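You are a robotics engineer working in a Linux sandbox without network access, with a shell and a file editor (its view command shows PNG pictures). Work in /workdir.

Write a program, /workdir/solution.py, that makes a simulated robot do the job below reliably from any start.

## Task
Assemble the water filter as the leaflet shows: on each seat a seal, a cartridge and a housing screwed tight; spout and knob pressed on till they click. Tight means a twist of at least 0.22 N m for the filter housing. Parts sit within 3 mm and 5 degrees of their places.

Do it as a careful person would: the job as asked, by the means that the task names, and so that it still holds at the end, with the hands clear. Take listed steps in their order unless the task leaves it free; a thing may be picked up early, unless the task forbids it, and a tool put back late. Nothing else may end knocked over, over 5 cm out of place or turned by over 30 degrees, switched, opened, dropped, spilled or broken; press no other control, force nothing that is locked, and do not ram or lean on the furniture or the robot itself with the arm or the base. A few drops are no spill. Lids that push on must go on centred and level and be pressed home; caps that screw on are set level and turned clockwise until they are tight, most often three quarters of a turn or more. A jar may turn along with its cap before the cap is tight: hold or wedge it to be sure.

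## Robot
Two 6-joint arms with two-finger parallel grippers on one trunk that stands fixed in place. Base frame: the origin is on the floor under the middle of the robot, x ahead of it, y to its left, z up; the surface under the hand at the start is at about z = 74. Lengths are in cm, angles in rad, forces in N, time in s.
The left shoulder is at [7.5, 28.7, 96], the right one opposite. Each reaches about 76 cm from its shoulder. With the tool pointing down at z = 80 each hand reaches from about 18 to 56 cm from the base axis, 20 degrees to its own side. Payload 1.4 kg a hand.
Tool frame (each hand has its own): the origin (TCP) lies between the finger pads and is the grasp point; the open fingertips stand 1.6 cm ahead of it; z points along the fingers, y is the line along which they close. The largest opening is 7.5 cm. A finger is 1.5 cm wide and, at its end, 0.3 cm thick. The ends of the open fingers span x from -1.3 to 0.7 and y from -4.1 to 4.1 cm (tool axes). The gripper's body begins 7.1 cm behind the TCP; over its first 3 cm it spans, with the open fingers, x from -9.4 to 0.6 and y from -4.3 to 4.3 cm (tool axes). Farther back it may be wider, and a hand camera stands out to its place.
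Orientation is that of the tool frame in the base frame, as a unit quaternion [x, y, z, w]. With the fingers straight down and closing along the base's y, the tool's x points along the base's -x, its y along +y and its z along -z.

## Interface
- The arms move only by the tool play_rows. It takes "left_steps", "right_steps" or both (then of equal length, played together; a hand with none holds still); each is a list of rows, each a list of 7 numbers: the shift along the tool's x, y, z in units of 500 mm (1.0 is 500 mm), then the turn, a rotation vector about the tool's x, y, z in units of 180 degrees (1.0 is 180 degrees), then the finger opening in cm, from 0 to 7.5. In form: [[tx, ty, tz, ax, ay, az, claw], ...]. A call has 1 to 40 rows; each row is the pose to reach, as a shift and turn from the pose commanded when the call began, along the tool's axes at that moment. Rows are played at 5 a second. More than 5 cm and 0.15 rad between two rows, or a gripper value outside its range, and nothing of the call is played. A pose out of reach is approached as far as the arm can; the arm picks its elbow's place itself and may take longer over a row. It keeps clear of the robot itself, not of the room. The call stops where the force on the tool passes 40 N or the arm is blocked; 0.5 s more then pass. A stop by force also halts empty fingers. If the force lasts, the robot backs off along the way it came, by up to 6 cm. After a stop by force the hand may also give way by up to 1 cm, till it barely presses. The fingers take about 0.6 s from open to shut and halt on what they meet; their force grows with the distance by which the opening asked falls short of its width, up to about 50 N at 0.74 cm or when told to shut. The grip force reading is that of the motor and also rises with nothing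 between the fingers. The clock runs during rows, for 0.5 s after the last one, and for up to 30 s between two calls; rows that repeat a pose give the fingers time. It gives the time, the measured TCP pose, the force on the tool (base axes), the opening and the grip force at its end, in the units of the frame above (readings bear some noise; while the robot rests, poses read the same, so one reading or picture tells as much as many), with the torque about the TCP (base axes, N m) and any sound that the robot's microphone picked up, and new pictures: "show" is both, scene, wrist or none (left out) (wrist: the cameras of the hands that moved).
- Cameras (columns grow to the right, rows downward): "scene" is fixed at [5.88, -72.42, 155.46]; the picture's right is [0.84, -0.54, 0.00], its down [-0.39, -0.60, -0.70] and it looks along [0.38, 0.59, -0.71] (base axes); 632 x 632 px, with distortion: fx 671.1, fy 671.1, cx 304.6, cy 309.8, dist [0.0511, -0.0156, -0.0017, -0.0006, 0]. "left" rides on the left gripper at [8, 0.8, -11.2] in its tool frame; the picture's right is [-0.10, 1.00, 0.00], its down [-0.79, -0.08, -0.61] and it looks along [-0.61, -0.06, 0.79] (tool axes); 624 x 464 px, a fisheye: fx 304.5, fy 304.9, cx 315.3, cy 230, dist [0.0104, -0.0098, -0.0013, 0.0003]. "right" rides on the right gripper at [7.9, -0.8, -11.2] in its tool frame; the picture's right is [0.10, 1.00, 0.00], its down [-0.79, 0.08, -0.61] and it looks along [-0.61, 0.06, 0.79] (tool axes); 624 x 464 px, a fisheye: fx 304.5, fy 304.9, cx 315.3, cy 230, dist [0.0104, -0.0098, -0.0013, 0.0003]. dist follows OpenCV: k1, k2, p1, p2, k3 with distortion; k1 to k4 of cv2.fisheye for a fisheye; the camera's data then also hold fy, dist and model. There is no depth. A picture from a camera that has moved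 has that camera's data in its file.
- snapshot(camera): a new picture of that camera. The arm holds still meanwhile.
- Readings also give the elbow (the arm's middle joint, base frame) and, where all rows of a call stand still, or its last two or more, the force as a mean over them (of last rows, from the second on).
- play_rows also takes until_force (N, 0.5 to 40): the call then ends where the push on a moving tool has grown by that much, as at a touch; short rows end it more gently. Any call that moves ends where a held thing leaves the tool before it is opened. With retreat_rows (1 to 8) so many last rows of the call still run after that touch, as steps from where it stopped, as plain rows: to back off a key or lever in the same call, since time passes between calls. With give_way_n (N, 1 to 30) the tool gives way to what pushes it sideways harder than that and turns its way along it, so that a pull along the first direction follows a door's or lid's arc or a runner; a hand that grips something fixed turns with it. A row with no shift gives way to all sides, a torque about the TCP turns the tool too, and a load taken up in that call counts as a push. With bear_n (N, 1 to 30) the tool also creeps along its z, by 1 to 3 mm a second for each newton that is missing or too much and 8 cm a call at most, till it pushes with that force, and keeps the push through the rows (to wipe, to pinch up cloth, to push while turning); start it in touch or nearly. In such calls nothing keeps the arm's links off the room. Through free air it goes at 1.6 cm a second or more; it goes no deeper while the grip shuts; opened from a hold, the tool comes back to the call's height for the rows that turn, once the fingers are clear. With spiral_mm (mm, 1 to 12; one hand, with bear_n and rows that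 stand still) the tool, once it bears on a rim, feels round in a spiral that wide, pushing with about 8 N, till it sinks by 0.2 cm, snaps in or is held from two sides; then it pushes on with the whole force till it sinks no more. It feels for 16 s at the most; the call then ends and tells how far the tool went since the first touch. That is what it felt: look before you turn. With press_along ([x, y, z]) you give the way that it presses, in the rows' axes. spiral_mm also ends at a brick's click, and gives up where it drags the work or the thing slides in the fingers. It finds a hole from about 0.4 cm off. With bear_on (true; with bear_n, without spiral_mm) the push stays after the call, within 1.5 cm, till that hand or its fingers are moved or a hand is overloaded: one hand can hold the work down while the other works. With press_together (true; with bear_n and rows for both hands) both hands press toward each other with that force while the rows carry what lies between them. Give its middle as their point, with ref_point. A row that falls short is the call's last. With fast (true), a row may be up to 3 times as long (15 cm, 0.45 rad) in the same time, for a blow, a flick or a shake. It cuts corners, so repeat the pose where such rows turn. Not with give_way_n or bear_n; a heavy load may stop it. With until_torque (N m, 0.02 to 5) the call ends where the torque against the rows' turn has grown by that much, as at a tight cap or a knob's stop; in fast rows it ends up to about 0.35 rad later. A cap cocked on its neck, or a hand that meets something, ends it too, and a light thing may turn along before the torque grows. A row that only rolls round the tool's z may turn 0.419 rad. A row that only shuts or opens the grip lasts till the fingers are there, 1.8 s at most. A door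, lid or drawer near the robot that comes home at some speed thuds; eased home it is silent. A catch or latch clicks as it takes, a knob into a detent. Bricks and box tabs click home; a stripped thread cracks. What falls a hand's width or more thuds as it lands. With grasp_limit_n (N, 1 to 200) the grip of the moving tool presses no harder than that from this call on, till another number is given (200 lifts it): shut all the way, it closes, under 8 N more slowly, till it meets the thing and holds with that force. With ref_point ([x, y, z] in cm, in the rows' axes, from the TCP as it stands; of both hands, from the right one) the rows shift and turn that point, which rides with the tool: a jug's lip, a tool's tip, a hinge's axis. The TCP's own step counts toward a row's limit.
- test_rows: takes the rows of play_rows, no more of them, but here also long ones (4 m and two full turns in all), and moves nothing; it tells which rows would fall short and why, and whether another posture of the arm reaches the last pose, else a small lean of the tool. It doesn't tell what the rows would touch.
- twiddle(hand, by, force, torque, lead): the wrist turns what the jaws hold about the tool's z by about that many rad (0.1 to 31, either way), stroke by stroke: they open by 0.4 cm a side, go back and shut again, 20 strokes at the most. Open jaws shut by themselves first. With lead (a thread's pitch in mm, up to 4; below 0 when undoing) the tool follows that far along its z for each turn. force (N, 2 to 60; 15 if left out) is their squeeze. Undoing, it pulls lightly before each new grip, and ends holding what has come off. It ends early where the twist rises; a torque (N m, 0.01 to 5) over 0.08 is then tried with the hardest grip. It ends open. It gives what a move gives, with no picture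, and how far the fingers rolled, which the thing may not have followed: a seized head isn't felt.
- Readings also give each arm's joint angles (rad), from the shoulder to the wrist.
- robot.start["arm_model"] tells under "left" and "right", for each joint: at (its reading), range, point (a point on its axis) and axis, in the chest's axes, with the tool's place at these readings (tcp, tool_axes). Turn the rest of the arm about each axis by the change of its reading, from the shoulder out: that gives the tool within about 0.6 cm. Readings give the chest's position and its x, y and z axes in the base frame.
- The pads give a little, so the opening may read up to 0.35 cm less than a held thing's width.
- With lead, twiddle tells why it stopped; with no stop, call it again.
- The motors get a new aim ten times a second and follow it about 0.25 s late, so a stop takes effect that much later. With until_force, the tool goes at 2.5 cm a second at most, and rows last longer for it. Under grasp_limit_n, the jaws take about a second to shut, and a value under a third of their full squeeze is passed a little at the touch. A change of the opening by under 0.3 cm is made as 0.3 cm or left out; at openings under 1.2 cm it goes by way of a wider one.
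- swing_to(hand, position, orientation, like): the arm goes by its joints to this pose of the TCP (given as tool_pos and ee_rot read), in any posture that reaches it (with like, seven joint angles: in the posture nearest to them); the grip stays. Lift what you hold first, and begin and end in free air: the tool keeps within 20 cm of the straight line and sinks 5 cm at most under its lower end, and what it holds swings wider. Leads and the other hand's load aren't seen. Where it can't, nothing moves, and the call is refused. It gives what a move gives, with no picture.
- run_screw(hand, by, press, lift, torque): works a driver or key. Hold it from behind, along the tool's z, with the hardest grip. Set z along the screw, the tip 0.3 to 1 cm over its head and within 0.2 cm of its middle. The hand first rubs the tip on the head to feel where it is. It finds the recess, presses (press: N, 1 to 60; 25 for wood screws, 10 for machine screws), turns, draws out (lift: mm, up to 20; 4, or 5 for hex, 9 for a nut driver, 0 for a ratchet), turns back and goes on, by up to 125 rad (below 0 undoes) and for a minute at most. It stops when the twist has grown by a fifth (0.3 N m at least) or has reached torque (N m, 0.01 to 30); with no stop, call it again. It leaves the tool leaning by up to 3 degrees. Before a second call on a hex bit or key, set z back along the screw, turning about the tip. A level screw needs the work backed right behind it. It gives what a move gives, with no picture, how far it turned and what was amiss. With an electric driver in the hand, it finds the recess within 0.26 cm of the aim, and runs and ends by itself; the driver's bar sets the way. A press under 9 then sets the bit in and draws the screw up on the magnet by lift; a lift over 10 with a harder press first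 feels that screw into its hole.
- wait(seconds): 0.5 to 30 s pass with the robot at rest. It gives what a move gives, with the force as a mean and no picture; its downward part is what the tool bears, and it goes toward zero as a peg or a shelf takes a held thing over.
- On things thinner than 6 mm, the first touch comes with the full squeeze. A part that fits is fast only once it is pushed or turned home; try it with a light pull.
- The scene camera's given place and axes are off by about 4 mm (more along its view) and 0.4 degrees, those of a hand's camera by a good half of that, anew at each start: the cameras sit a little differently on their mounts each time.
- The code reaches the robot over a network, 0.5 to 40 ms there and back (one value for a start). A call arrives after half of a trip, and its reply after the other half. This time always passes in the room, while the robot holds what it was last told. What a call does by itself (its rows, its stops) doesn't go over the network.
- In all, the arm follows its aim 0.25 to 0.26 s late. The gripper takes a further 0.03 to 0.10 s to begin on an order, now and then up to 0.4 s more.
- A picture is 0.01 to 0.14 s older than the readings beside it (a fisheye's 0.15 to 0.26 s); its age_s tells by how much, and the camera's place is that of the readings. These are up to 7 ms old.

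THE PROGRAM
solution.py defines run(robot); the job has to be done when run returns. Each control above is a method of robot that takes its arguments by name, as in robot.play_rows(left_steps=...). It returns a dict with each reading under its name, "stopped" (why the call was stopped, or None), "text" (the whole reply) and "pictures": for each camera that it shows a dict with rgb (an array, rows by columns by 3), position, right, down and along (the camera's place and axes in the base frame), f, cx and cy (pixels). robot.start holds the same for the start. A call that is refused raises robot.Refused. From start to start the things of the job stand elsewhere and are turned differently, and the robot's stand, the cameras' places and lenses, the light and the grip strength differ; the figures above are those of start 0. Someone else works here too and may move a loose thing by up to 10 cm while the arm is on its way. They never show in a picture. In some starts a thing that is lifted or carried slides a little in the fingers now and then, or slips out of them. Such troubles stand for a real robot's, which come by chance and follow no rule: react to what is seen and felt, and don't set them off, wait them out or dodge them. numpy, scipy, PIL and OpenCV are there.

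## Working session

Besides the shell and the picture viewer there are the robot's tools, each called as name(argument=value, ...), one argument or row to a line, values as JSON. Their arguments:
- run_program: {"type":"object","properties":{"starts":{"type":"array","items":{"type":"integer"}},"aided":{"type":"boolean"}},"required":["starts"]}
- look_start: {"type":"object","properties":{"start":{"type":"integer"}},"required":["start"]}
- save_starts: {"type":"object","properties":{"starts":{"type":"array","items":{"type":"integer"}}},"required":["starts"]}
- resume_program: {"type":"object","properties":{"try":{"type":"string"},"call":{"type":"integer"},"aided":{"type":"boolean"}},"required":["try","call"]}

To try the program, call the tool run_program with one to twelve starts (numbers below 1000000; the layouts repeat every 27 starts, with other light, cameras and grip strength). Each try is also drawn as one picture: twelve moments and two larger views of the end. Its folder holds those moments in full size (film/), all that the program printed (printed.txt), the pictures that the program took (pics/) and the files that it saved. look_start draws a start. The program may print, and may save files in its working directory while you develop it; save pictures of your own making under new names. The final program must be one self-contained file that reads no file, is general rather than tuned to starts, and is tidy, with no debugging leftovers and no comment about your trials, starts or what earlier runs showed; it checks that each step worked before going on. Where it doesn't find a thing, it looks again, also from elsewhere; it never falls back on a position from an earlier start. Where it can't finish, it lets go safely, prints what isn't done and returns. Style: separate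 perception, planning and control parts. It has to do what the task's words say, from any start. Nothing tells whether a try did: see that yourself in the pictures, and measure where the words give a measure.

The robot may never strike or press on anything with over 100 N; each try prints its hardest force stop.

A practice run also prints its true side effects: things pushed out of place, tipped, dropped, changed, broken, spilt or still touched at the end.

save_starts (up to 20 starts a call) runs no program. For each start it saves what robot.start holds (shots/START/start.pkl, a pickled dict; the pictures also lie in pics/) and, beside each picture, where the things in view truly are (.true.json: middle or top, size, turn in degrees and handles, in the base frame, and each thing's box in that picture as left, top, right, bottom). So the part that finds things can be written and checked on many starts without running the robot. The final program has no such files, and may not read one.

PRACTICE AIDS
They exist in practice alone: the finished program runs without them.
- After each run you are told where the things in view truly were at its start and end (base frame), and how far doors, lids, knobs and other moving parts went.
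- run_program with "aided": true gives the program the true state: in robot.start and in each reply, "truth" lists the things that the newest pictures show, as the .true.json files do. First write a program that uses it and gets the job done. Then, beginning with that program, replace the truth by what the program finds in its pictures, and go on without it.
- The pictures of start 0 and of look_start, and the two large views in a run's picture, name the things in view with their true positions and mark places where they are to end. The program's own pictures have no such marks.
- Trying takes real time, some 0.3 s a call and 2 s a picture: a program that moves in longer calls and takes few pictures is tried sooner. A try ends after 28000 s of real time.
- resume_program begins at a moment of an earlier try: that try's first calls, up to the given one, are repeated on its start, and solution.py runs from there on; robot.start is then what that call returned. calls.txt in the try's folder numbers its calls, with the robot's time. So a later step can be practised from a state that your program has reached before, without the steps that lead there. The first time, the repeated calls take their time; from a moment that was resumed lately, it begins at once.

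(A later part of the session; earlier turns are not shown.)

```bash
cd /workdir; cat src/a_geometry.py src/b_arm.py
```

```text
"""Assembles the water filter: three seals, three cartridges, three housings, knob and spout.

The program has five parts: geometry, models (parts and arms), perception, planning and control,
followed by the task that ties them together. Lengths are in cm, angles in rad, forces in N.
"""
import itertools
from dataclasses import dataclass
from functools import partial

import cv2
import numpy as np
from scipy.ndimage import gaussian_filter1d
from scipy.spatial.transform import Rotation

cv2.setNumThreads(1)

# ======================================================================================
# Geometry
# ======================================================================================

X, Y, Z = np.eye(3)
DOWN = np.diag([-1.0, 1.0, -1.0])
DEG = np.pi / 180


def norm(v):
    return np.linalg.norm(v, axis=-1)


def unit(v):
    v = np.asarray(v, float)
    return v / (norm(v)[..., None] + 1e-12)


def dot(a, b):
    return (a * b).sum(-1)


def wrap(angle):
    return (angle + np.pi) % (2 * np.pi) - np.pi


def rot(vector):
    return Rotation.from_rotvec(vector).as_matrix()


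def rotvec(matrix):
    return Rotation.from_matrix(matrix).as_rotvec()


def axis_rot(axis, angle):
    """Rotation matrices about coordinate axis 0, 1 or 2, for an array of angles."""
    c, s = np.cos(angle), np.sin(angle)
    i, j = (axis + 1) % 3, (axis + 2) % 3
    R = np.zeros(np.shape(angle) + (3, 3))
    R[..., axis, axis] = 1
    R[..., i, i], R[..., i, j], R[..., j, i], R[..., j, j] = c, -s, s, c
    return R


def rx(angle):
    return axis_rot(0, angle)


def ry(angle):
    return axis_rot(1, angle)


def rz(angle):
    return axis_rot(2, angle)


def turn_onto(a, b):
    """The shortest rotation that takes direction a to direction b."""
    axis = np.cross(a, b)
    if norm(axis) < 1e-9:
        return np.eye(3) if a @ b > 0 else rot(np.pi * unit(np.cross(a, [0.6, 0.8, 0.1])))
    return rot(unit(axis) * np.arctan2(norm(axis), a @ b))


def pose(R=np.eye(3), p=(0, 0, 0)):
    R, p = np.asarray(R, float), np.asarray(p, float)
    T = np.zeros(np.broadcast_shapes(R.shape[:-2], p.shape[:-1]) + (4, 4))
    T[..., :3, :3], T[..., :3, 3], T[..., 3, 3] = R, p, 1
    return T


def inv(T):
    R = np.swapaxes(T[..., :3, :3], -1, -2)
    return pose(R, -(R @ T[..., :3, 3:])[..., 0])


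def apply(T, points):
    """Points (n x 3) moved by a pose, or by each of an array of poses."""
    moved = np.asarray(points, float) @ np.swapaxes(T[..., :3, :3], -1, -2)
    return moved + (T[:3, 3] if T.ndim == 2 else T[..., None, :3, 3])


def shifted(T, shift):
    return pose(T[..., :3, :3], T[..., :3, 3] + shift)


def turned(T, R, centre):
    """The pose T after the rotation R about a fixed point."""
    return pose(R, centre - R @ centre) @ T


def gap(A, B):
    """Distance and angle between two poses."""
    return norm(A[:3, 3] - B[:3, 3]), norm(rotvec(A[:3, :3].T @ B[:3, :3]))


def between(A, B, steps):
    """Evenly spaced poses from A (left out) to B."""
    t = np.arange(1, steps + 1)[:, None] / steps
    turn = rot(t * rotvec(B[:3, :3] @ A[:3, :3].T))
    return pose(turn @ A[:3, :3], A[:3, 3] + t * (B[:3, 3] - A[:3, 3]))


def gauss_newton(residual, x, rounds=4):
    for _ in range(rounds):
        r = residual(x)
        J = np.array([(residual(x + 1e-5 * e) - r) / 1e-5 for e in np.eye(len(x))]).T
        x = x - np.linalg.lstsq(J, r, rcond=None)[0]
    return x


# ======================================================================================
# Model of an arm
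# ======================================================================================

SIDES = ("left", "right")
JOINT_AXES = (2, 1, 1, 1, 0, 2)
STIFFNESS = np.array([80.0, 80, 80, 10, 10, 10])                 # N m / rad
DEAD_BAND = np.array([0.17, 0.45, 0.45, 0.3, 0.28, 0.28]) * DEG  # joint friction over stiffness
WRIST_TO_TCP = np.array([-4.4, 0, -16.63])


class Chain:
    """Closed-form kinematics. At zero the upper arm is upright, the forearm level, the tool down."""

    def __init__(self, origin, stretch=np.zeros(4)):
        self.origin = np.asarray(origin, float)
        self.shoulder, self.upper, self.fore, self.wrist = np.array([2, 26.4, 24.5, 7.4]) + stretch

    def frames(self, q):
        """The frames of the six links and of the tool."""
        q = np.asarray(q, float)
        links = (0 * X, self.shoulder * X, self.upper * Z, self.fore * X + 6 * Z, -self.wrist * Z, 0 * X)
        R, p, frames = np.eye(3), self.origin, []
        for j, link in enumerate(links):
            p = p + R @ link
            R = R @ axis_rot(JOINT_AXES[j], q[..., j])
            frames.append(pose(R, p))
        return frames + [pose(R @ DOWN, p + R @ WRIST_TO_TCP)]

    def tool(self, q):
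        return self.frames(q)[-1]

    def joints(self, T):
        """Joint angles for tool poses, and the reach (cm) that is left over."""
        R = T[..., :3, :3] @ DOWN
        w = T[..., :3, 3] - R @ WRIST_TO_TCP - self.origin
        pan = np.arctan2(w[..., 1], w[..., 0])
        R = rz(-pan) @ R
        pitch = np.arctan2(R[..., 0, 2], R[..., 2, 2])
        yaw = np.arcsin(np.clip(-R[..., 1, 2], -1, 1))
        roll = np.arctan2(R[..., 1, 0], R[..., 1, 1])
        x = np.hypot(w[..., 0], w[..., 1]) - self.shoulder + self.wrist * np.sin(pitch)
        z = w[..., 2] + self.wrist * np.cos(pitch)
        a, b, d = self.upper, np.hypot(self.fore, 6), np.hypot(x, z)
        bend = np.arccos(np.clip((d * d - a * a - b * b) / (2 * a * b), -1, 1))
        shoulder = np.arctan2(x, z) - np.arctan2(b * np.sin(bend), a + b * np.cos(bend))
        elbow = bend - np.arctan2(self.fore, 6)
        return np.stack([pan, shoulder, elbow, pitch - shoulder - elbow, yaw, roll], -1), a + b - d

    def jacobian(self, q, point):
        """Speed (m) of a point on the tool and turn of the tool, for each joint."""
        frames = self.frames(q)
        axes = np.array([frames[j][:3, JOINT_AXES[j]] for j in range(6)])
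        levers = np.array([point - frames[j][:3, 3] for j in range(6)]) / 100
        return np.c_[np.cross(axes, levers), axes].T


class ArmModel:
    """An arm as its motors read it and as it truly is; the difference is calibrated from pictures."""

    # joint offsets, sag of shoulder and wrist, place of the arm, link lengths, camera mount
    PRIOR = np.r_[np.zeros(6), 0.5 * DEG, 0.5 * DEG, np.zeros(13)]
    SPREAD = np.r_[np.array([2, 1.5, 1.5, 3, 3, 3, 0.4, 0.3]) * DEG, 1.0, 1.0, 0.3,
                   [0.12] * 4, [0.2 * DEG] * 3, [0.05] * 3]

    def __init__(self, start, side):
        used = [0, 1, 3, 4, 5, 6]
        self.side, self.used = side, used
        self.sign = np.array([-1.0, 1, 1, 1, 1, 1] if side == "left" else [1.0, 1, 1, 1, -1, -1])
        self.zero = np.array([0, 0, 1, 1, 1, 0]) * np.pi / 2
        limits = (np.array(start["arm_model"][side]["range"])[used] - self.zero[:, None]) * self.sign[:, None]
        self.low, self.high = limits.min(1), limits.max(1)
        self.nominal = Chain(np.array(start["arm_model"][side]["point"][0]) * [1, 1, 0] + start["chest position"])
        self.mount = inv(self.read_pose(start)) @ camera_pose(start["pictures"][side])
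        self.sightings = []
        self.set_parameters(self.PRIOR)

    def set_parameters(self, x):
        self.parameters = x
        self.true = Chain(self.nominal.origin + x[8:11], x[11:15])

    def error(self, q):
        """How far the true joint angles lie from the motors' readings."""
        x = self.parameters
        e = np.broadcast_to(x[:6], q.shape).copy()
        e[..., 1] += x[6] * np.sin(q[..., 1])
        e[..., 3] -= x[7] * np.sin(q[..., 1] + q[..., 2] + q[..., 3])
        return e

    def read_joints(self, reading):
        return (np.array(reading[self.side + "_joint angles"])[self.used] - self.zero) * self.sign

    def read_pose(self, reading):
        """The tool's pose as the motors have it."""
        return pose(self.nominal.tool(self.read_joints(reading))[:3, :3], reading[self.side + "_tool_pos"])

    def motor_state(self, reading):
        """Motor angles, refined by the tool's position, which is read more finely than they are."""
        q = self.read_joints(reading)
        T = self.nominal.tool(q)
        J = self.nominal.jacobian(q, T[:3, 3])[:3]
        miss = (np.array(reading[self.side + "_tool_pos"]) - T[:3, 3]) / 100
        return q + J.T @ np.linalg.solve(J @ J.T + 0.02 * np.eye(3), miss)

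    def frames(self, q):
        return self.true.frames(q + self.error(q))

    def tool(self, q):
        return self.frames(q)[-1]

    def solve(self, T):
        """Motor angles that truly bring the tool to T, and their margin to the arm's limits (rad)."""
        q, spare = self.true.joints(T)
        q = q - self.error(q)
        margin = np.minimum(q - self.low, self.high - q).min(-1)
        return q, np.minimum(margin, spare / 6)

    def camera(self, q):
        x = self.parameters
        return self.tool(q) @ self.mount @ pose(rot(x[15:18]), x[18:21])

    def calibrate(self):
        """Fits the arm's errors to all camera poses that were measured against the filter base."""
        q = np.array([s[0] for s in self.sightings])
        seen = np.array([s[1] for s in self.sightings])
        weight = np.array([s[2] for s in self.sightings])

        def residual(x):
            self.set_parameters(x)
            D = inv(self.camera(q)) @ seen
            e = (weight @ np.c_[rotvec(D[:, :3, :3]), D[:, :3, 3]][..., None])[..., 0]
            e = e / (1 + (norm(e)[:, None] / 6) ** 2) ** 0.25
            return np.r_[e.ravel(), (x - self.PRIOR) / self.SPREAD]

        self.set_parameters(gauss_newton(residual, self.parameters, 3))


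def camera_pose(picture):
    u, _, v = np.linalg.svd(np.c_[picture["right"], picture["down"], picture["along"]])
    return pose(u @ v, picture["position"])
```

```bash
cd /workdir; cat src/c1_parts.py src/c2_kinds.py
```

```text
# ======================================================================================
# Models of the parts. A part's frame has its origin in the face that is set down on the
# filter base, and z up. The base's frame has x toward the tap end.
# ======================================================================================

TABLE = 74.0
BASE_LEVEL, DECK, NECK_TOP, PEG_TOP = TABLE + 0.5, 3.1, 4.5, 6.1
NECK_RADIUS, PEG_RADIUS = 2.31, 0.59
SEATS = (-11.5, -2.7, 6.1)
KNOB_STEM, SPOUT_STUB = np.array([13.5, -3.03, 4.85]), np.array([13.5, 2.26, 5.6])
SEAL_INNER, SEAL_OUTER, SEAL_HEIGHT = 2.4, 2.85, 0.5
CARTRIDGES = ("white", "black", "orange")
BEND = np.array([3.0, 0, 12.6])

# For each sort of edge: a mix of red, green and blue that is higher inside, whether its sign is
# to be trusted, the least slope that counts and how far off (pixels) it may be found.
EDGES = {
    "deck": (0, 0, 1, True, 12, 1), "foot": (-0.4, 0, 1, True, 4, 1), "dot": (0, 0, -1, True, 8, 1),
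    "shade": (-0.3, -0.5, -0.2, True, 2, 1), "any": (0.3, 0.5, 0.2, False, 3, 1), "brass": (1, 1, -2, True, 12, 1),
    "red": (1, -1.8, 0, True, 8, 1), "blue": (-1, 0, 1, True, 7, 1), "orange": (1, 0, -2, True, 9, 1),
    "black": (-0.6, -0.4, 0, True, 5, 1), "white": (0, 0.3, 0.7, False, 4, 1), "clear": (-0.55, 0, 1, True, 2, 2),
    "collar": (-1, 0, 1, True, 5, 3.5), "chrome": (-0.5, 0.5, 0.5, False, 4, 1.3),
}


@dataclass
class Outline:
    """Points on the outline of a thing, the outline's direction there and the way out of the thing."""
    points: np.ndarray
    tangents: np.ndarray
    outward: np.ndarray
    sorts: np.ndarray

    def __getitem__(self, keep):
        return Outline(self.points[keep], self.tangents[keep], self.outward[keep], self.sorts[keep])

    def moved(self, T):
        return Outline(apply(T, self.points), self.tangents @ T[:3, :3].T, self.outward @ T[:3, :3].T, self.sorts)

    @property
    def table(self):
        return np.array([EDGES[sort] for sort in self.sorts], np.float32).reshape(-1, 6)

    def facing(self, eye):
        return self[dot(eye - self.points, self.outward) > 0]


def edge(sort, points, tangents, outward):
    points, tangents, outward = np.broadcast_arrays(points, tangents, outward)
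    return Outline(points, tangents, outward, np.full(len(points), sort))


def joined(outlines):
    return Outline(*[np.concatenate([getattr(o, name) for o in outlines])
                     for name in ("points", "tangents", "outward", "sorts")])


def spokes(count):
    return rz(np.arange(count) * 2 * np.pi / count) @ X


def circle(sort, centre, radius, count):
    out = spokes(count)
    return edge(sort, centre + radius * out, np.cross(Z, out), out)


def swept(sort, eye, spine, out, width, low, high, fillet, inner=False):
    """Outline of a rounded section, `width` deep, that is swept along a level curve."""
    tangents = np.cross(Z, out)
    normal = unit(np.cross(tangents, spine + (low + high) / 2 * Z - eye))
    normal *= np.where((dot(normal, out) > 0) != inner, 1, -1)[:, None]
    points = spine - (width - fillet if inner else fillet) * out + fillet * normal
    points[:, 2] += np.where(normal[:, 2] > 0, high - fillet, low + fillet)
    return edge(sort, points, tangents, normal)


def rims(sort, eye, radius, low, high, fillet, count, wall=None):
    """Outline of the ends of a cylinder or, with a wall, of the hole in it."""
    out = spokes(count)
    return swept(sort, eye, radius * out, out, wall, low, high, fillet, wall is not None)


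def flanks(sort, eye, centre, radius, low, high, count):
    """The two straight sides of an upright cylinder."""
    way = (eye - centre)[:2]
    spread = np.arccos(min(radius / norm(way), 1))
    out = rz(np.arctan2(way[1], way[0]) + np.repeat([spread, -spread], count)) @ X
    heights = np.tile(np.linspace(low, high, count), 2)[:, None]
    return edge(sort, centre * [1, 1, 0] + radius * out + heights * Z, Z, out)


def deck_border():
    """Points round the base's body, and the way out at each."""
    points, outs = [], []
    for quarter in range(4):
        a, b, count = (16.5, 5.5, 18) if quarter % 2 == 0 else (5.5, 16.5, 58)
        along = ((np.arange(count) + 0.5) / count * 2 - 1)[:, None] * (b - 1.87)
        corner = rz((np.arange(6) + 0.5) * np.pi / 12) @ X
        R = rz(quarter * np.pi / 2).T
        points += [(a * X + along * Y) @ R, (1.87 * corner + [a - 1.87, b - 1.87, 0]) @ R]
        outs += [np.tile(X, (count, 1)) @ R, corner @ R]
    return np.vstack(points), np.vstack(outs)


DECK_BORDER = deck_border()


def base_body_outline(eye):
    border, out = DECK_BORDER
    near = dot(eye - border, out) > 0
    return joined([swept("deck", eye, border, out, 0, 0, DECK, 0.3)[~near],
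                   edge("foot", border, np.cross(Z, out), out - Z)[near]]
                  + [circle("dot", np.array([x, -4.2, DECK]), 0.7, 14) for x in SEATS])


def base_outline(eye):
    pieces = [base_body_outline(eye), flanks("brass", eye, KNOB_STEM, 0.37, 4.0, 4.6, 4)]
    for x in SEATS:
        pieces += [circle("shade", x * X + DECK * Z, NECK_RADIUS, 30).facing(eye),
                   flanks("any", eye, x * X, PEG_RADIUS, NECK_TOP + 0.3, PEG_TOP - 0.4, 4)]
    return joined(pieces)


def seal_outline(eye):
    return joined([rims("red", eye, SEAL_OUTER, 0, SEAL_HEIGHT, 0.12, 48),
                   rims("red", eye, SEAL_OUTER, 0, SEAL_HEIGHT, 0.12, 40, SEAL_OUTER - SEAL_INNER)])


def cartridge_outline(colour, eye):
    return joined([rims(colour, eye, 1.9, 0.3 * (colour == "orange"), 7.5, 0.3, 40),
                   flanks(colour, eye, 0 * X, 1.84, 0.8, 6.4, 14)])


def knob_outline(eye):
    return joined([rims("blue", eye, 1.37, 0, 1.9, 0.12, 40), flanks("blue", eye, 0 * X, 1.37, 0.3, 1.6, 6)])


def housing_outline(eye):
    out = spokes(40)
    near = dot(eye - 2.8 * out, out) > 0
    mouth = edge("blue", 2.81 * out, np.cross(Z, out), -Z)
    sort, radius = ("collar", 2.6) if eye[2] > 2.5 else ("blue", 2.81)
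    shoulder = edge(sort, radius * out + 1.6 * Z, np.cross(Z, out), Z)
    dome = rims("clear", eye, 2.59, 1.6, 9.7, 0.55, 24)
    return joined([mouth[near | (eye[2] < 0)], shoulder[near], flanks("blue", eye, 0 * X, 2.83, 0.2, 1.4, 5),
                   flanks("clear", eye, 0 * X, 2.6, 2.8, 8.8, 10), dome[dome.points[:, 2] > 5]])


def spout_spine():
    """Points along the middle of the spout's tube, and its direction at each."""
    turn = ry(np.linspace(0, np.pi, 17))
    points = [np.linspace(4.4, 12, 14)[:, None] * Z, BEND - 3 * turn @ X, [[6, 0, 12], [6, 0, 11.5]]]
    return np.vstack(points), np.vstack([np.tile(Z, (14, 1)), turn @ Z, [-Z, -Z]])


SPOUT_SPINE = spout_spine()


def spout_outline(eye):
    spine, way = SPOUT_SPINE
    side = unit(np.cross(way, spine - eye))
    flange = rims("chrome", eye, 1.27, 0, 0.5, 0.05, 24)
    return joined([edge("chrome", spine + 0.38 * s * side, way, s * side) for s in (1, -1)]
                  + [flanks("chrome", eye, 0 * X, 1.03, 1.0, 2.6, 6), flange[flange.points[:, 2] < 0.25]])


@dataclass
class Solid:
    """An upright box with rounded upright edges, or only its wall. A cylinder is one, too."""
    frame: np.ndarray
    half: np.ndarray
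    corner: float = 0.0
    wall: float = 0.0

    def moved(self, T):
        return Solid(T @ self.frame, self.half, self.corner, self.wall)

    def distance(self, points):
        p = abs((points - self.frame[:3, 3]) @ self.frame[:3, :3]) - self.half
        x, y, z = p[..., 0] + self.corner, p[..., 1] + self.corner, p[..., 2]
        side = np.hypot(np.maximum(x, 0), np.maximum(y, 0)) + np.minimum(np.maximum(x, y), 0) - self.corner
        if self.wall:
            side = abs(side + self.wall / 2) - self.wall / 2
        return np.hypot(np.maximum(side, 0), np.maximum(z, 0)) + np.minimum(np.maximum(side, z), 0)


def box(x, y, z, corner=0.0):
    spans = np.array([x, y, z], float)
    return Solid(pose(p=spans.mean(1)), np.ptp(spans, axis=1) / 2, corner)


def cylinder(radius, low, high, centre=0 * X, wall=0.0):
    middle = [centre[0], centre[1], (low + high) / 2]
    return Solid(pose(p=middle), np.array([radius, radius, (high - low) / 2]), radius, wall)


def rod(radius, a, b):
    return cylinder(radius, 0, norm(b - a)).moved(pose(turn_onto(Z, unit(b - a)), a))


def balls(radius, points):
    points = np.asarray(points, float).reshape(-1, 3)
    return np.c_[points, np.full(len(points), radius)]


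def column(radius, low, high):
    """Balls that fill a cylinder."""
    size = min(radius / 2, (high - low) / 2)
    heights = np.linspace(low + size, high - size, 1 + int((high - low) / size / 2))
    return balls(size, (radius - size) * spokes(8) + heights[:, None, None] * Z)


@dataclass
class Grasps:
    """Ways to hold a part: the tool's pose in the part's frame, the openings and a price for each."""
    poses: np.ndarray
    width: np.ndarray
    opening: np.ndarray
    price: np.ndarray

    def __getitem__(self, keep):
        return Grasps(self.poses[keep], self.width[keep], self.opening[keep], self.price[keep])


def grasps(rows):
    return Grasps(*map(np.array, zip(*rows)))


def across(height, lean, depth, turn=0):
    """The tool's pose when it leans by an angle and its fingertips reach past a point on the axis."""
    return pose(rz(turn * DEG) @ ry(-lean * DEG) @ DOWN, height * Z) @ pose(p=(depth - 1.6) * Z)


def pinch(lean, side, below):
    """The tool's pose at a seal's wall, with the lower corner of the fingertips below its underside."""
    corner = [0.3 * np.sign(lean), side * 2.68, -below]
    return pose(ry(-lean * DEG) @ DOWN, corner) @ pose(p=[-0.65 * np.sign(lean), 0, -1.6])


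LEANS = (-135, -120, -105, -90, -75, -60, -45, -30, -15, 0, 10, 20, 30, 38, 45, 52, 60, 68, 75, 82, 90, 105, 120, 135)


@dataclass
class Kind:
    """All that is known of a sort of thing."""
    name: str
    outline: object
    solids: list
    balls: np.ndarray = None
    grasps: Grasps = None
    rests: tuple = ()         # its poses at rest on a level surface at height 0
    squeeze: float = 30.0
    round: bool = True

    @property
    def centre(self):
        return (self.balls[:, :3].min(0) + self.balls[:, :3].max(0)) / 2


def lying(radius, length):
    return pose(ry(np.pi / 2), [-length / 2, 0, radius])


def cartridge(colour):
    return Kind(colour + " cartridge", partial(cartridge_outline, colour), [cylinder(1.9, 0, 7.5)], column(1.9, 0, 7.5),
                grasps((across(height, lean, 1.2), 3.7, 5.6, 0.2 * (height < 6) + abs(lean) / 150)
                       for height in (6, 4.5) for lean in LEANS),
                (pose(), lying(1.9, 7.5)))


SEAL = Kind("seal", seal_outline, [cylinder(SEAL_OUTER, 0, SEAL_HEIGHT, wall=SEAL_OUTER - SEAL_INNER)],
            balls(0.3, 2.63 * spokes(16) + 0.25 * Z),
            grasps((pinch(lean, side, below), 0.47, 1.3, abs(lean - 10) / 100 + (below < 0))
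                   for lean in (-10, 10, 20, 30, 38, 45, 52, 58) for side in (1, -1) for below in (0.35, -0.08)),
            (pose(),), squeeze=12)
HOUSING = Kind("housing", housing_outline, [cylinder(2.75, 0, 10), cylinder(2.9, 0, 1.6)], column(2.85, 0, 10),
               grasps((across(height, lean, 1.3), 5.3, opening, abs(height - 7) / 15 + (opening < 7) / 4)
                      for height in (8.2, 6.5, 4.5) for lean in LEANS for opening in (7.3, 6.2)),
               (lying(2.8, 10), pose()))
KNOB = Kind("knob", knob_outline, [cylinder(1.38, 0, 1.9)], column(1.38, 0, 1.9),
            grasps((across(1.15, lean, 0.55), 2.65, 4.6, abs(lean - 10) / 100) for lean in LEANS + (150, 165, 180)),
            (pose(), pose(rx(np.pi), 1.9 * Z), lying(1.38, 1.9)), squeeze=40)
SPOUT = Kind("spout", spout_outline,
             [cylinder(1.28, 0, 0.5), cylinder(1.03, 0, 3.7)]
             + [rod(0.4, a, b) for a, b in itertools.pairwise(SPOUT_SPINE[0][[0, 14, 18, 22, 26, 30, 32]] - 0.2 * Z)],
             np.vstack([balls(1.2, np.array([[1.0], [2.6]]) * Z), balls(0.5, SPOUT_SPINE[0][::2])]),
             grasps((across(2.0, lean, 0.6, turn), 1.95, 3.8, abs(abs(lean) - 50) / 100)
                    for lean in LEANS if abs(lean) >= 38 for turn in (90, -90)),
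             tuple(pose(p=[-8, -3 * side, 1.2]) @ pose(ry(93.5 * DEG) @ rz(side * np.pi / 2)) for side in (1, -1)),
             squeeze=200, round=False)
BASE = Kind("filter base", base_outline,
            [box((-16.5, 16.5), (-5.5, 5.5), (-0.5, DECK), 1.87), rod(0.8, np.array([-18.5, 0, 1.5]), 1.5 * Z),
             cylinder(0.4, DECK, KNOB_STEM[2], KNOB_STEM), cylinder(0.5, DECK, SPOUT_STUB[2], SPOUT_STUB)]
            + [cylinder(radius, DECK, top, x * X) for x in SEATS
               for radius, top in ((NECK_RADIUS, NECK_TOP), (PEG_RADIUS, PEG_TOP))])
SEAL_REST = Kind("seal rest", None, [box((-12.5, 12.5), (-3.5, 3.5), (0, 1))]
                 + [box((-12.5, 12.5), (0.95 * side, 1.48 * side), (0, 1.6)) for side in (1, -1)])
HOLDER = Kind("spout holder", None, [box((-6, 6), (-3.5, 3.5), (0, 1)), cylinder(0.5, 0, 3, -3 * X)])
FURNITURE = [box((-100, 200), (-200, 200), (0, TABLE)), box((-50, 16.5), (-45, 45), (0, 88.5))]


@dataclass(eq=False)
class Thing:
    kind: Kind
    pose: np.ndarray
    fixed: bool = False       # it has its place on the filter base

    @property
    def centre(self):
        return apply(self.pose, self.kind.centre)

    @property
    def solids(self):
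        return [solid.moved(self.pose) for solid in self.kind.solids]
```

```bash
cd /workdir; cat src/d_vision.py src/e_plan.py
```

```text
# ======================================================================================
# Perception: pictures, edges and the fitting of poses
# ======================================================================================

def box_corners(*spans):
    return np.array(list(itertools.product(*spans)), float)


def gripper_hulls(opening):
    """Convex pieces, in the tool's frame, that cover the gripper as its camera sees it."""
    tip, kink = box_corners((-0.7, 0.75), (0, 0.3), (1.65,)), box_corners((-2.8, 1), (0, 0.75), (-1.4,))
    waist, root = box_corners((-5.4, 1.3), (0, 1.9), (-4.3,)), box_corners((-9, 1.3), (0, 2.45), (-5.6, -7.2))
    finger = [np.vstack([tip, kink]), np.vstack([kink, waist]), np.vstack([waist, root])]
    hulls = [(piece + opening / 2 * Y) * [1, side, 1] for piece in finger for side in (1, -1)]
    return hulls + [box_corners((0, 1.2), (opening / 2 - 3.4, opening / 2 + 2), (-6.4, -7.3)),
                    box_corners((-9, 0.6), (-4.6, 4.6), (-7, -10)), box_corners((-8, -1), (-3.2, 3.2), (-9, -16))]


class View:
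    """A picture, the pose of the camera that took it and the part of it that the gripper leaves free."""

    def __init__(self, picture, camera, gripper=()):
        self.rgb, self.camera = picture["rgb"], camera
        self.f, self.lens = picture["f"], np.array(picture["dist"], float)
        self.matrix = np.array([[picture["f"], 0, picture["cx"]], [0, picture["fy"], picture["cy"]], [0, 0, 1]])
        self.fisheye = picture["model"] == "fisheye"
        self.gain = np.ones(3, np.float32)
        self.free = np.zeros(self.rgb.shape[:2], np.uint8)
        cv2.circle(self.free, (int(picture["cx"]), int(picture["cy"])), int(1.04 * self.f), 255, -1)
        for hull in gripper:
            pixels = self.pixels(between_corners(hull))
            cv2.fillConvexPoly(self.free, cv2.convexHull(np.round(pixels).astype(np.int32)), 0)
        self.free = cv2.erode(self.free, np.ones((5, 5), np.uint8), borderValue=0)

    @property
    def eye(self):
        return self.camera[:3, 3]

    def pixels(self, points):
        """Where points that are given in the camera's frame show."""
        x, y, z, k = points[..., 0], points[..., 1], points[..., 2], self.lens
        if self.fisheye:
            r = np.hypot(x, y) + 1e-9
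            t = np.minimum(np.arctan2(r, z), 1.5)
            s = t * t
            scale = t * (1 + s * (k[0] + s * (k[1] + s * (k[2] + s * k[3])))) / r
            x, y = x * scale, y * scale
        else:
            x, y = x / z, y / z
            s = x * x + y * y
            scale = 1 + s * (k[0] + s * (k[1] + s * k[4]))
            x, y = (x * scale + 2 * k[2] * x * y + k[3] * (s + 2 * x * x),
                    y * scale + k[2] * (s + 2 * y * y) + 2 * k[3] * x * y)
        return np.stack([x, y], -1) * np.diag(self.matrix)[:2] + self.matrix[:2, 2]

    def project(self, points):
        return self.pixels((points - self.eye) @ self.camera[:3, :3])

    def rays(self, pixels):
        undistort = cv2.fisheye.undistortPoints if self.fisheye else cv2.undistortPoints
        flat = undistort(np.asarray(pixels, float).reshape(-1, 1, 2), self.matrix, self.lens)[:, 0]
        return unit(np.c_[flat, np.ones(len(flat))]) @ self.camera[:3, :3].T

    def on_level(self, pixels, height):
        """Where the rays of pixels meet a level plane."""
        rays = self.rays(pixels)
        return self.eye + rays * ((height - self.eye[2]) / np.minimum(rays[:, 2], -1e-3))[:, None]

    def sample(self, image, pixels):
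        grid = pixels.reshape(-1, pixels.shape[-2], 2).astype(np.float32)
        values = cv2.remap(image, grid, None, cv2.INTER_LINEAR)
        return values.reshape(pixels.shape[:-1] + image.shape[2:])

    def shows(self, points):
        return self.sample(self.free, self.project(points)) > 250

    def rank(self, outline, poses, reach):
        """How well a model's outline parts inside from outside at each of many poses (-1 to 1)."""
        soft = cv2.GaussianBlur(self.rgb, (0, 0), reach / 2.5)
        table = outline.table
        scores = []
        for batch in np.array_split(inv(self.camera) @ poses, 1 + len(poses) * len(table) // 50000):
            points, turn = apply(batch, outline.points), np.swapaxes(batch[:, :3, :3], 1, 2)
            normal = np.cross(outline.tangents @ turn, points)
            normal = unit(normal) * (np.sign(dot(normal, outline.outward @ turn)) * norm(points))[..., None]
            pixels = self.pixels(np.array([points + s * reach / self.f * normal for s in (-1, 1)]))
            inside, outside = self.sample(soft, pixels).astype(np.float32)
            step = np.clip(dot(inside - outside, table[:, :3] * self.gain) / (6 * table[:, 4]), -1, 1)
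            step = np.where(table[:, 3] > 0, step, abs(step))
            scores.append((step * (self.sample(self.free, pixels).min(0) > 250)).mean(1))
        return np.concatenate(scores)

    def find_edges(self, outline, width):
        """Seeks each point's edge up to `width` pixels across the outline.

        Gives which points are in view, which were found, and the normals of the planes through
        the eye in which they were found.
        """
        rays = outline.points - self.eye
        pixel = norm(rays)[:, None] / self.f
        normal = unit(np.cross(outline.tangents, rays))
        normal *= np.sign(dot(normal, outline.outward))[:, None]
        steps = np.arange(-width - 2, width + 2.01, 0.5)
        lines = outline.points[:, None] + (normal * pixel)[:, None] * steps[:, None]
        pixels = self.project(np.array([lines + k * (outline.tangents * pixel)[:, None] for k in (-1, 0, 1)]))
        table = outline.table
        signal = dot(self.sample(self.rgb, pixels).mean(0), table[:, None, :3] * self.gain)
        slope = -2 * gaussian_filter1d(signal, 1.5, axis=1, order=1, mode="nearest")
        free = self.sample(self.free, pixels[1]) > 250
        slope = np.where(table[:, 3:4] > 0, slope, abs(slope))
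        rows = np.arange(len(rays))
        i = 4 + np.argmax((slope * free * np.exp(-0.35 * (steps / width) ** 2))[:, 4:-4], 1)
        for _ in range(2):
            i = np.clip(i + (slope[rows, i + 1] > slope[rows, i]) - (slope[rows, i - 1] > slope[rows, i]),
                        2, len(steps) - 3)
        a, b, c = slope[rows, i - 1], slope[rows, i], slope[rows, i + 1]
        offset = steps[i] + 0.5 * np.clip(0.5 * (a - c) / np.minimum(a - 2 * b + c, -1e-6), -1, 1)
        planes = unit(np.cross(outline.tangents, rays + normal * pixel * offset[:, None]))
        return free[:, len(steps) // 2], free[rows, i] & (b > table[:, 4]) & (b >= a) & (b >= c), planes


def between_corners(corners):
    """Corners of a convex piece and points between them, since a fisheye bends straight lines."""
    a, b = np.triu_indices(len(corners), 1)
    return np.vstack([corners] + [corners[a] * t + corners[b] * (1 - t) for t in (0.25, 0.5, 0.75)])


@dataclass
class Fit:
    pose: np.ndarray
    support: float           # share of the outline in view that lies on an edge
    in_view: float           # share of the outline that is in view
    information: np.ndarray


def fit_pose(views, outline_of, guess, spread, widths, frame=None, hidden=None):
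    """Draws a model's outline onto the edges in one or more views.

    The pose may turn about and shift along the axes of `frame` by some `spread`. `hidden` tells
    which points are covered by other things as seen from an eye.
    """
    frame = pose(p=guess[:3, 3]) if frame is None else frame
    prior, x = np.diag(1 / np.asarray(spread, float) ** 2), np.zeros(6)
    local = inv(frame) @ guess
    information, T = prior, guess
    for width in widths:
        points, planes, eyes, scales, total, seen = [], [], [], [], 0, 0
        for view in views:
            model = outline_of(apply(inv(T), view.eye))
            outline = model.moved(T)
            visible, found, normals = view.find_edges(outline, width)
            if hidden is not None:
                visible &= ~hidden(view.eye, outline.points)
            found &= visible
            total, seen = total + len(visible), seen + visible.sum()
            points.append(model.points[found])
            planes.append(normals[found] @ frame[:3, :3])
            eyes.append(np.tile(apply(inv(frame), view.eye), (found.sum(), 1)))
            scales.append((view.f / norm(outline.points - view.eye) / outline.table[:, 5])[found])
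        points, planes, eyes, scales = map(np.concatenate, (points, planes, eyes, scales))
        for _ in range(4):
            P = apply(pose(rot(x[:3]), x[3:]) @ local, points)
            miss = dot(planes, P - eyes) * scales
            J = np.c_[np.cross(P - x[3:], planes), planes] * scales[:, None]
            weighted = J.T / (1 + (miss / max(width / 3, 0.7)) ** 2) ** 2 / max(width / 3, 1) ** 2
            information = weighted @ J + prior
            x = x - np.linalg.solve(information, weighted @ miss + prior @ x)
        T = frame @ pose(rot(x[:3]), x[3:]) @ local
    return Fit(T, (abs(miss) < 1).sum() / max(seen, 1), seen / total, information)


def variations(guess, frame, spans, steps):
    """Poses on a grid of turns about, and shifts along, the axes of a frame."""
    axes = [np.linspace(-span, span, 2 * round(span / step) + 1) if span else [0] for span, step in zip(spans, steps)]
    x = np.stack(np.meshgrid(*axes), -1).reshape(-1, 6)
    return frame @ pose(rot(x[:, :3]), x[:, 3:]) @ inv(frame) @ guess


def best_of(view, outline_of, guess, poses, reach):
    scores = view.rank(outline_of(apply(inv(guess), view.eye)), poses, reach)
    return poses[np.argmax(scores)], scores.max()


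# ======================================================================================
# Planning
# ======================================================================================

def finger_balls():
    """Balls that fill one finger: centre, radius and the room that each should have."""
    rows = []
    for z, near, far, thick, count in ((1.45, 0.5, -0.5, 0.3, 3), (0.7, 0.55, -1.1, 0.42, 3), (0, 0.6, -1.6, 0.55, 4),
                                       (-0.7, 0.65, -2.0, 0.65, 4), (-1.4, 0.65, -2.4, 0.75, 4),
                                       (-2.4, 0.6, -3.1, 1.15, 4), (-3.6, 0.5, -4.1, 1.6, 4),
                                       (-4.8, 0.3, -5.6, 2.0, 4), (-6, 0.1, -7.8, 2.4, 5)):
        rows += [[x, 0.08 + thick / 2, z, thick / 2, 0.4 + 0.1 * (1.45 - z)] for x in np.linspace(near, far, count)]
    return np.array(rows)


FINGER = finger_balls()
PALM = np.vstack([balls(1.6, box_corners((-7.8, -4.4, -0.9), (-3, 0, 3), (-8.6,))),
                  balls(3.3, box_corners((-4.4,), (0,), (-12, -16))),
                  balls(1.0, box_corners((0, 2.2, 4.4, 6.6), (0,), (-12.4,))), balls(1.9, [8.7, 0, -11.8])])
LINKS = ((2, balls(4.0, np.linspace([6, 0, 6], [20, 0, 6], 3))), (3, balls(4.5, 0 * X)), (4, balls(3.8, [0 * X, 5 * X])))
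ROUND = rz(np.arange(24) * np.pi / 12)
STANDOFF = 4.5


def arm_balls(model, q, opening):
    """Centres of the balls that fill an arm at each of many postures, their radii and the room they want."""
    frames = model.frames(q)
    half = np.broadcast_to(opening, q.shape[:-1])[..., None, None] / 2
    fingers = [apply(frames[-1], (FINGER[:, :3] + half * Y) * [1, side, 1]) for side in (1, -1)]
    others = [(frames[-1], PALM)] + [(frames[j], link) for j, link in LINKS]
    radii = np.concatenate([FINGER[:, 3]] * 2 + [link[:, 3] for _, link in others])
    room = np.r_[FINGER[:, 4], FINGER[:, 4], np.full(len(radii) - 2 * len(FINGER), 1.6)]
    return np.concatenate(fingers + [apply(T, link[:, :3]) for T, link in others], -2), radii, room


def clearance(points, radii, solids, limit=3.0):
    """How far each ball stays from the nearest solid, up to a limit."""
    flat = points.reshape(-1, 3)
    radii = np.broadcast_to(radii, points.shape[:-1]).ravel()
    least = np.full(len(flat), limit)
    low, high = (flat.T - radii - limit).copy(), (flat.T + radii + limit).copy()
    for solid in solids:
        extent, middle = abs(solid.frame[:3, :3]) @ solid.half, solid.frame[:3, 3]
        near = np.flatnonzero(((low < (middle + extent)[:, None]) & (high > (middle - extent)[:, None])).all(0))
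        least[near] = np.minimum(least[near], solid.distance(flat[near]) - radii[near])
    return least.reshape(points.shape[:-1])


def key_poses(tools, lift):
    """The poses that a grasp passes: at the part, backed off from it and lifted with it."""
    back = [tools @ pose(p=-d * Z) for d in (0, 1.2, STANDOFF)]
    return np.stack(back + [shifted(tools, lift / 2), shifted(tools, lift)], -3)


def reach_price(model, poses):
    """What it costs to work near the arm's limits; the last axis but two lists poses that go together."""
    margin = model.solve(poses)[1].min(-1)
    return np.where(margin > 0.04, (np.maximum(0.3 - margin, 0) / 0.25) ** 2, np.inf)


def room_price(model, poses, opening, solids, slack=0.0):
    """What it costs to work close to other things."""
    points, radii, room = arm_balls(model, model.solve(poses)[0], opening[:, None])
    share = np.minimum((clearance(points, radii, solids, 1.6) + slack) / room, 1)
    worst = share.min((-1, -2))
    return np.where(worst > 0.1, (1 - worst) ** 2 + (1 - share[:, 0]).sum(-1) / 20, np.inf)


def rate(model, kind, grasps, poses, solids, lift, slack=0.0):
    """For each grasp the best tool pose, and its price, with the part at one of these poses."""
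    if kind.round:
        poses = (poses[:, None] @ pose(ROUND)).reshape(-1, 4, 4)
    tools = poses @ grasps.poses[:, None]
    keys = key_poses(tools, lift)
    prices = reach_price(model, keys) + grasps.price[:, None] + 1.5 * tools[..., 2, 1] ** 2
    prices[tools[..., 2, 2] > 0] = np.inf
    if solids is not None:
        which = np.argwhere(np.isfinite(prices))
        for batch in np.array_split(which, 1 + len(which) // 150):
            g, p = batch.T
            prices[g, p] += room_price(model, keys[g, p], grasps.opening[g], solids, slack)
    return tools, prices
```

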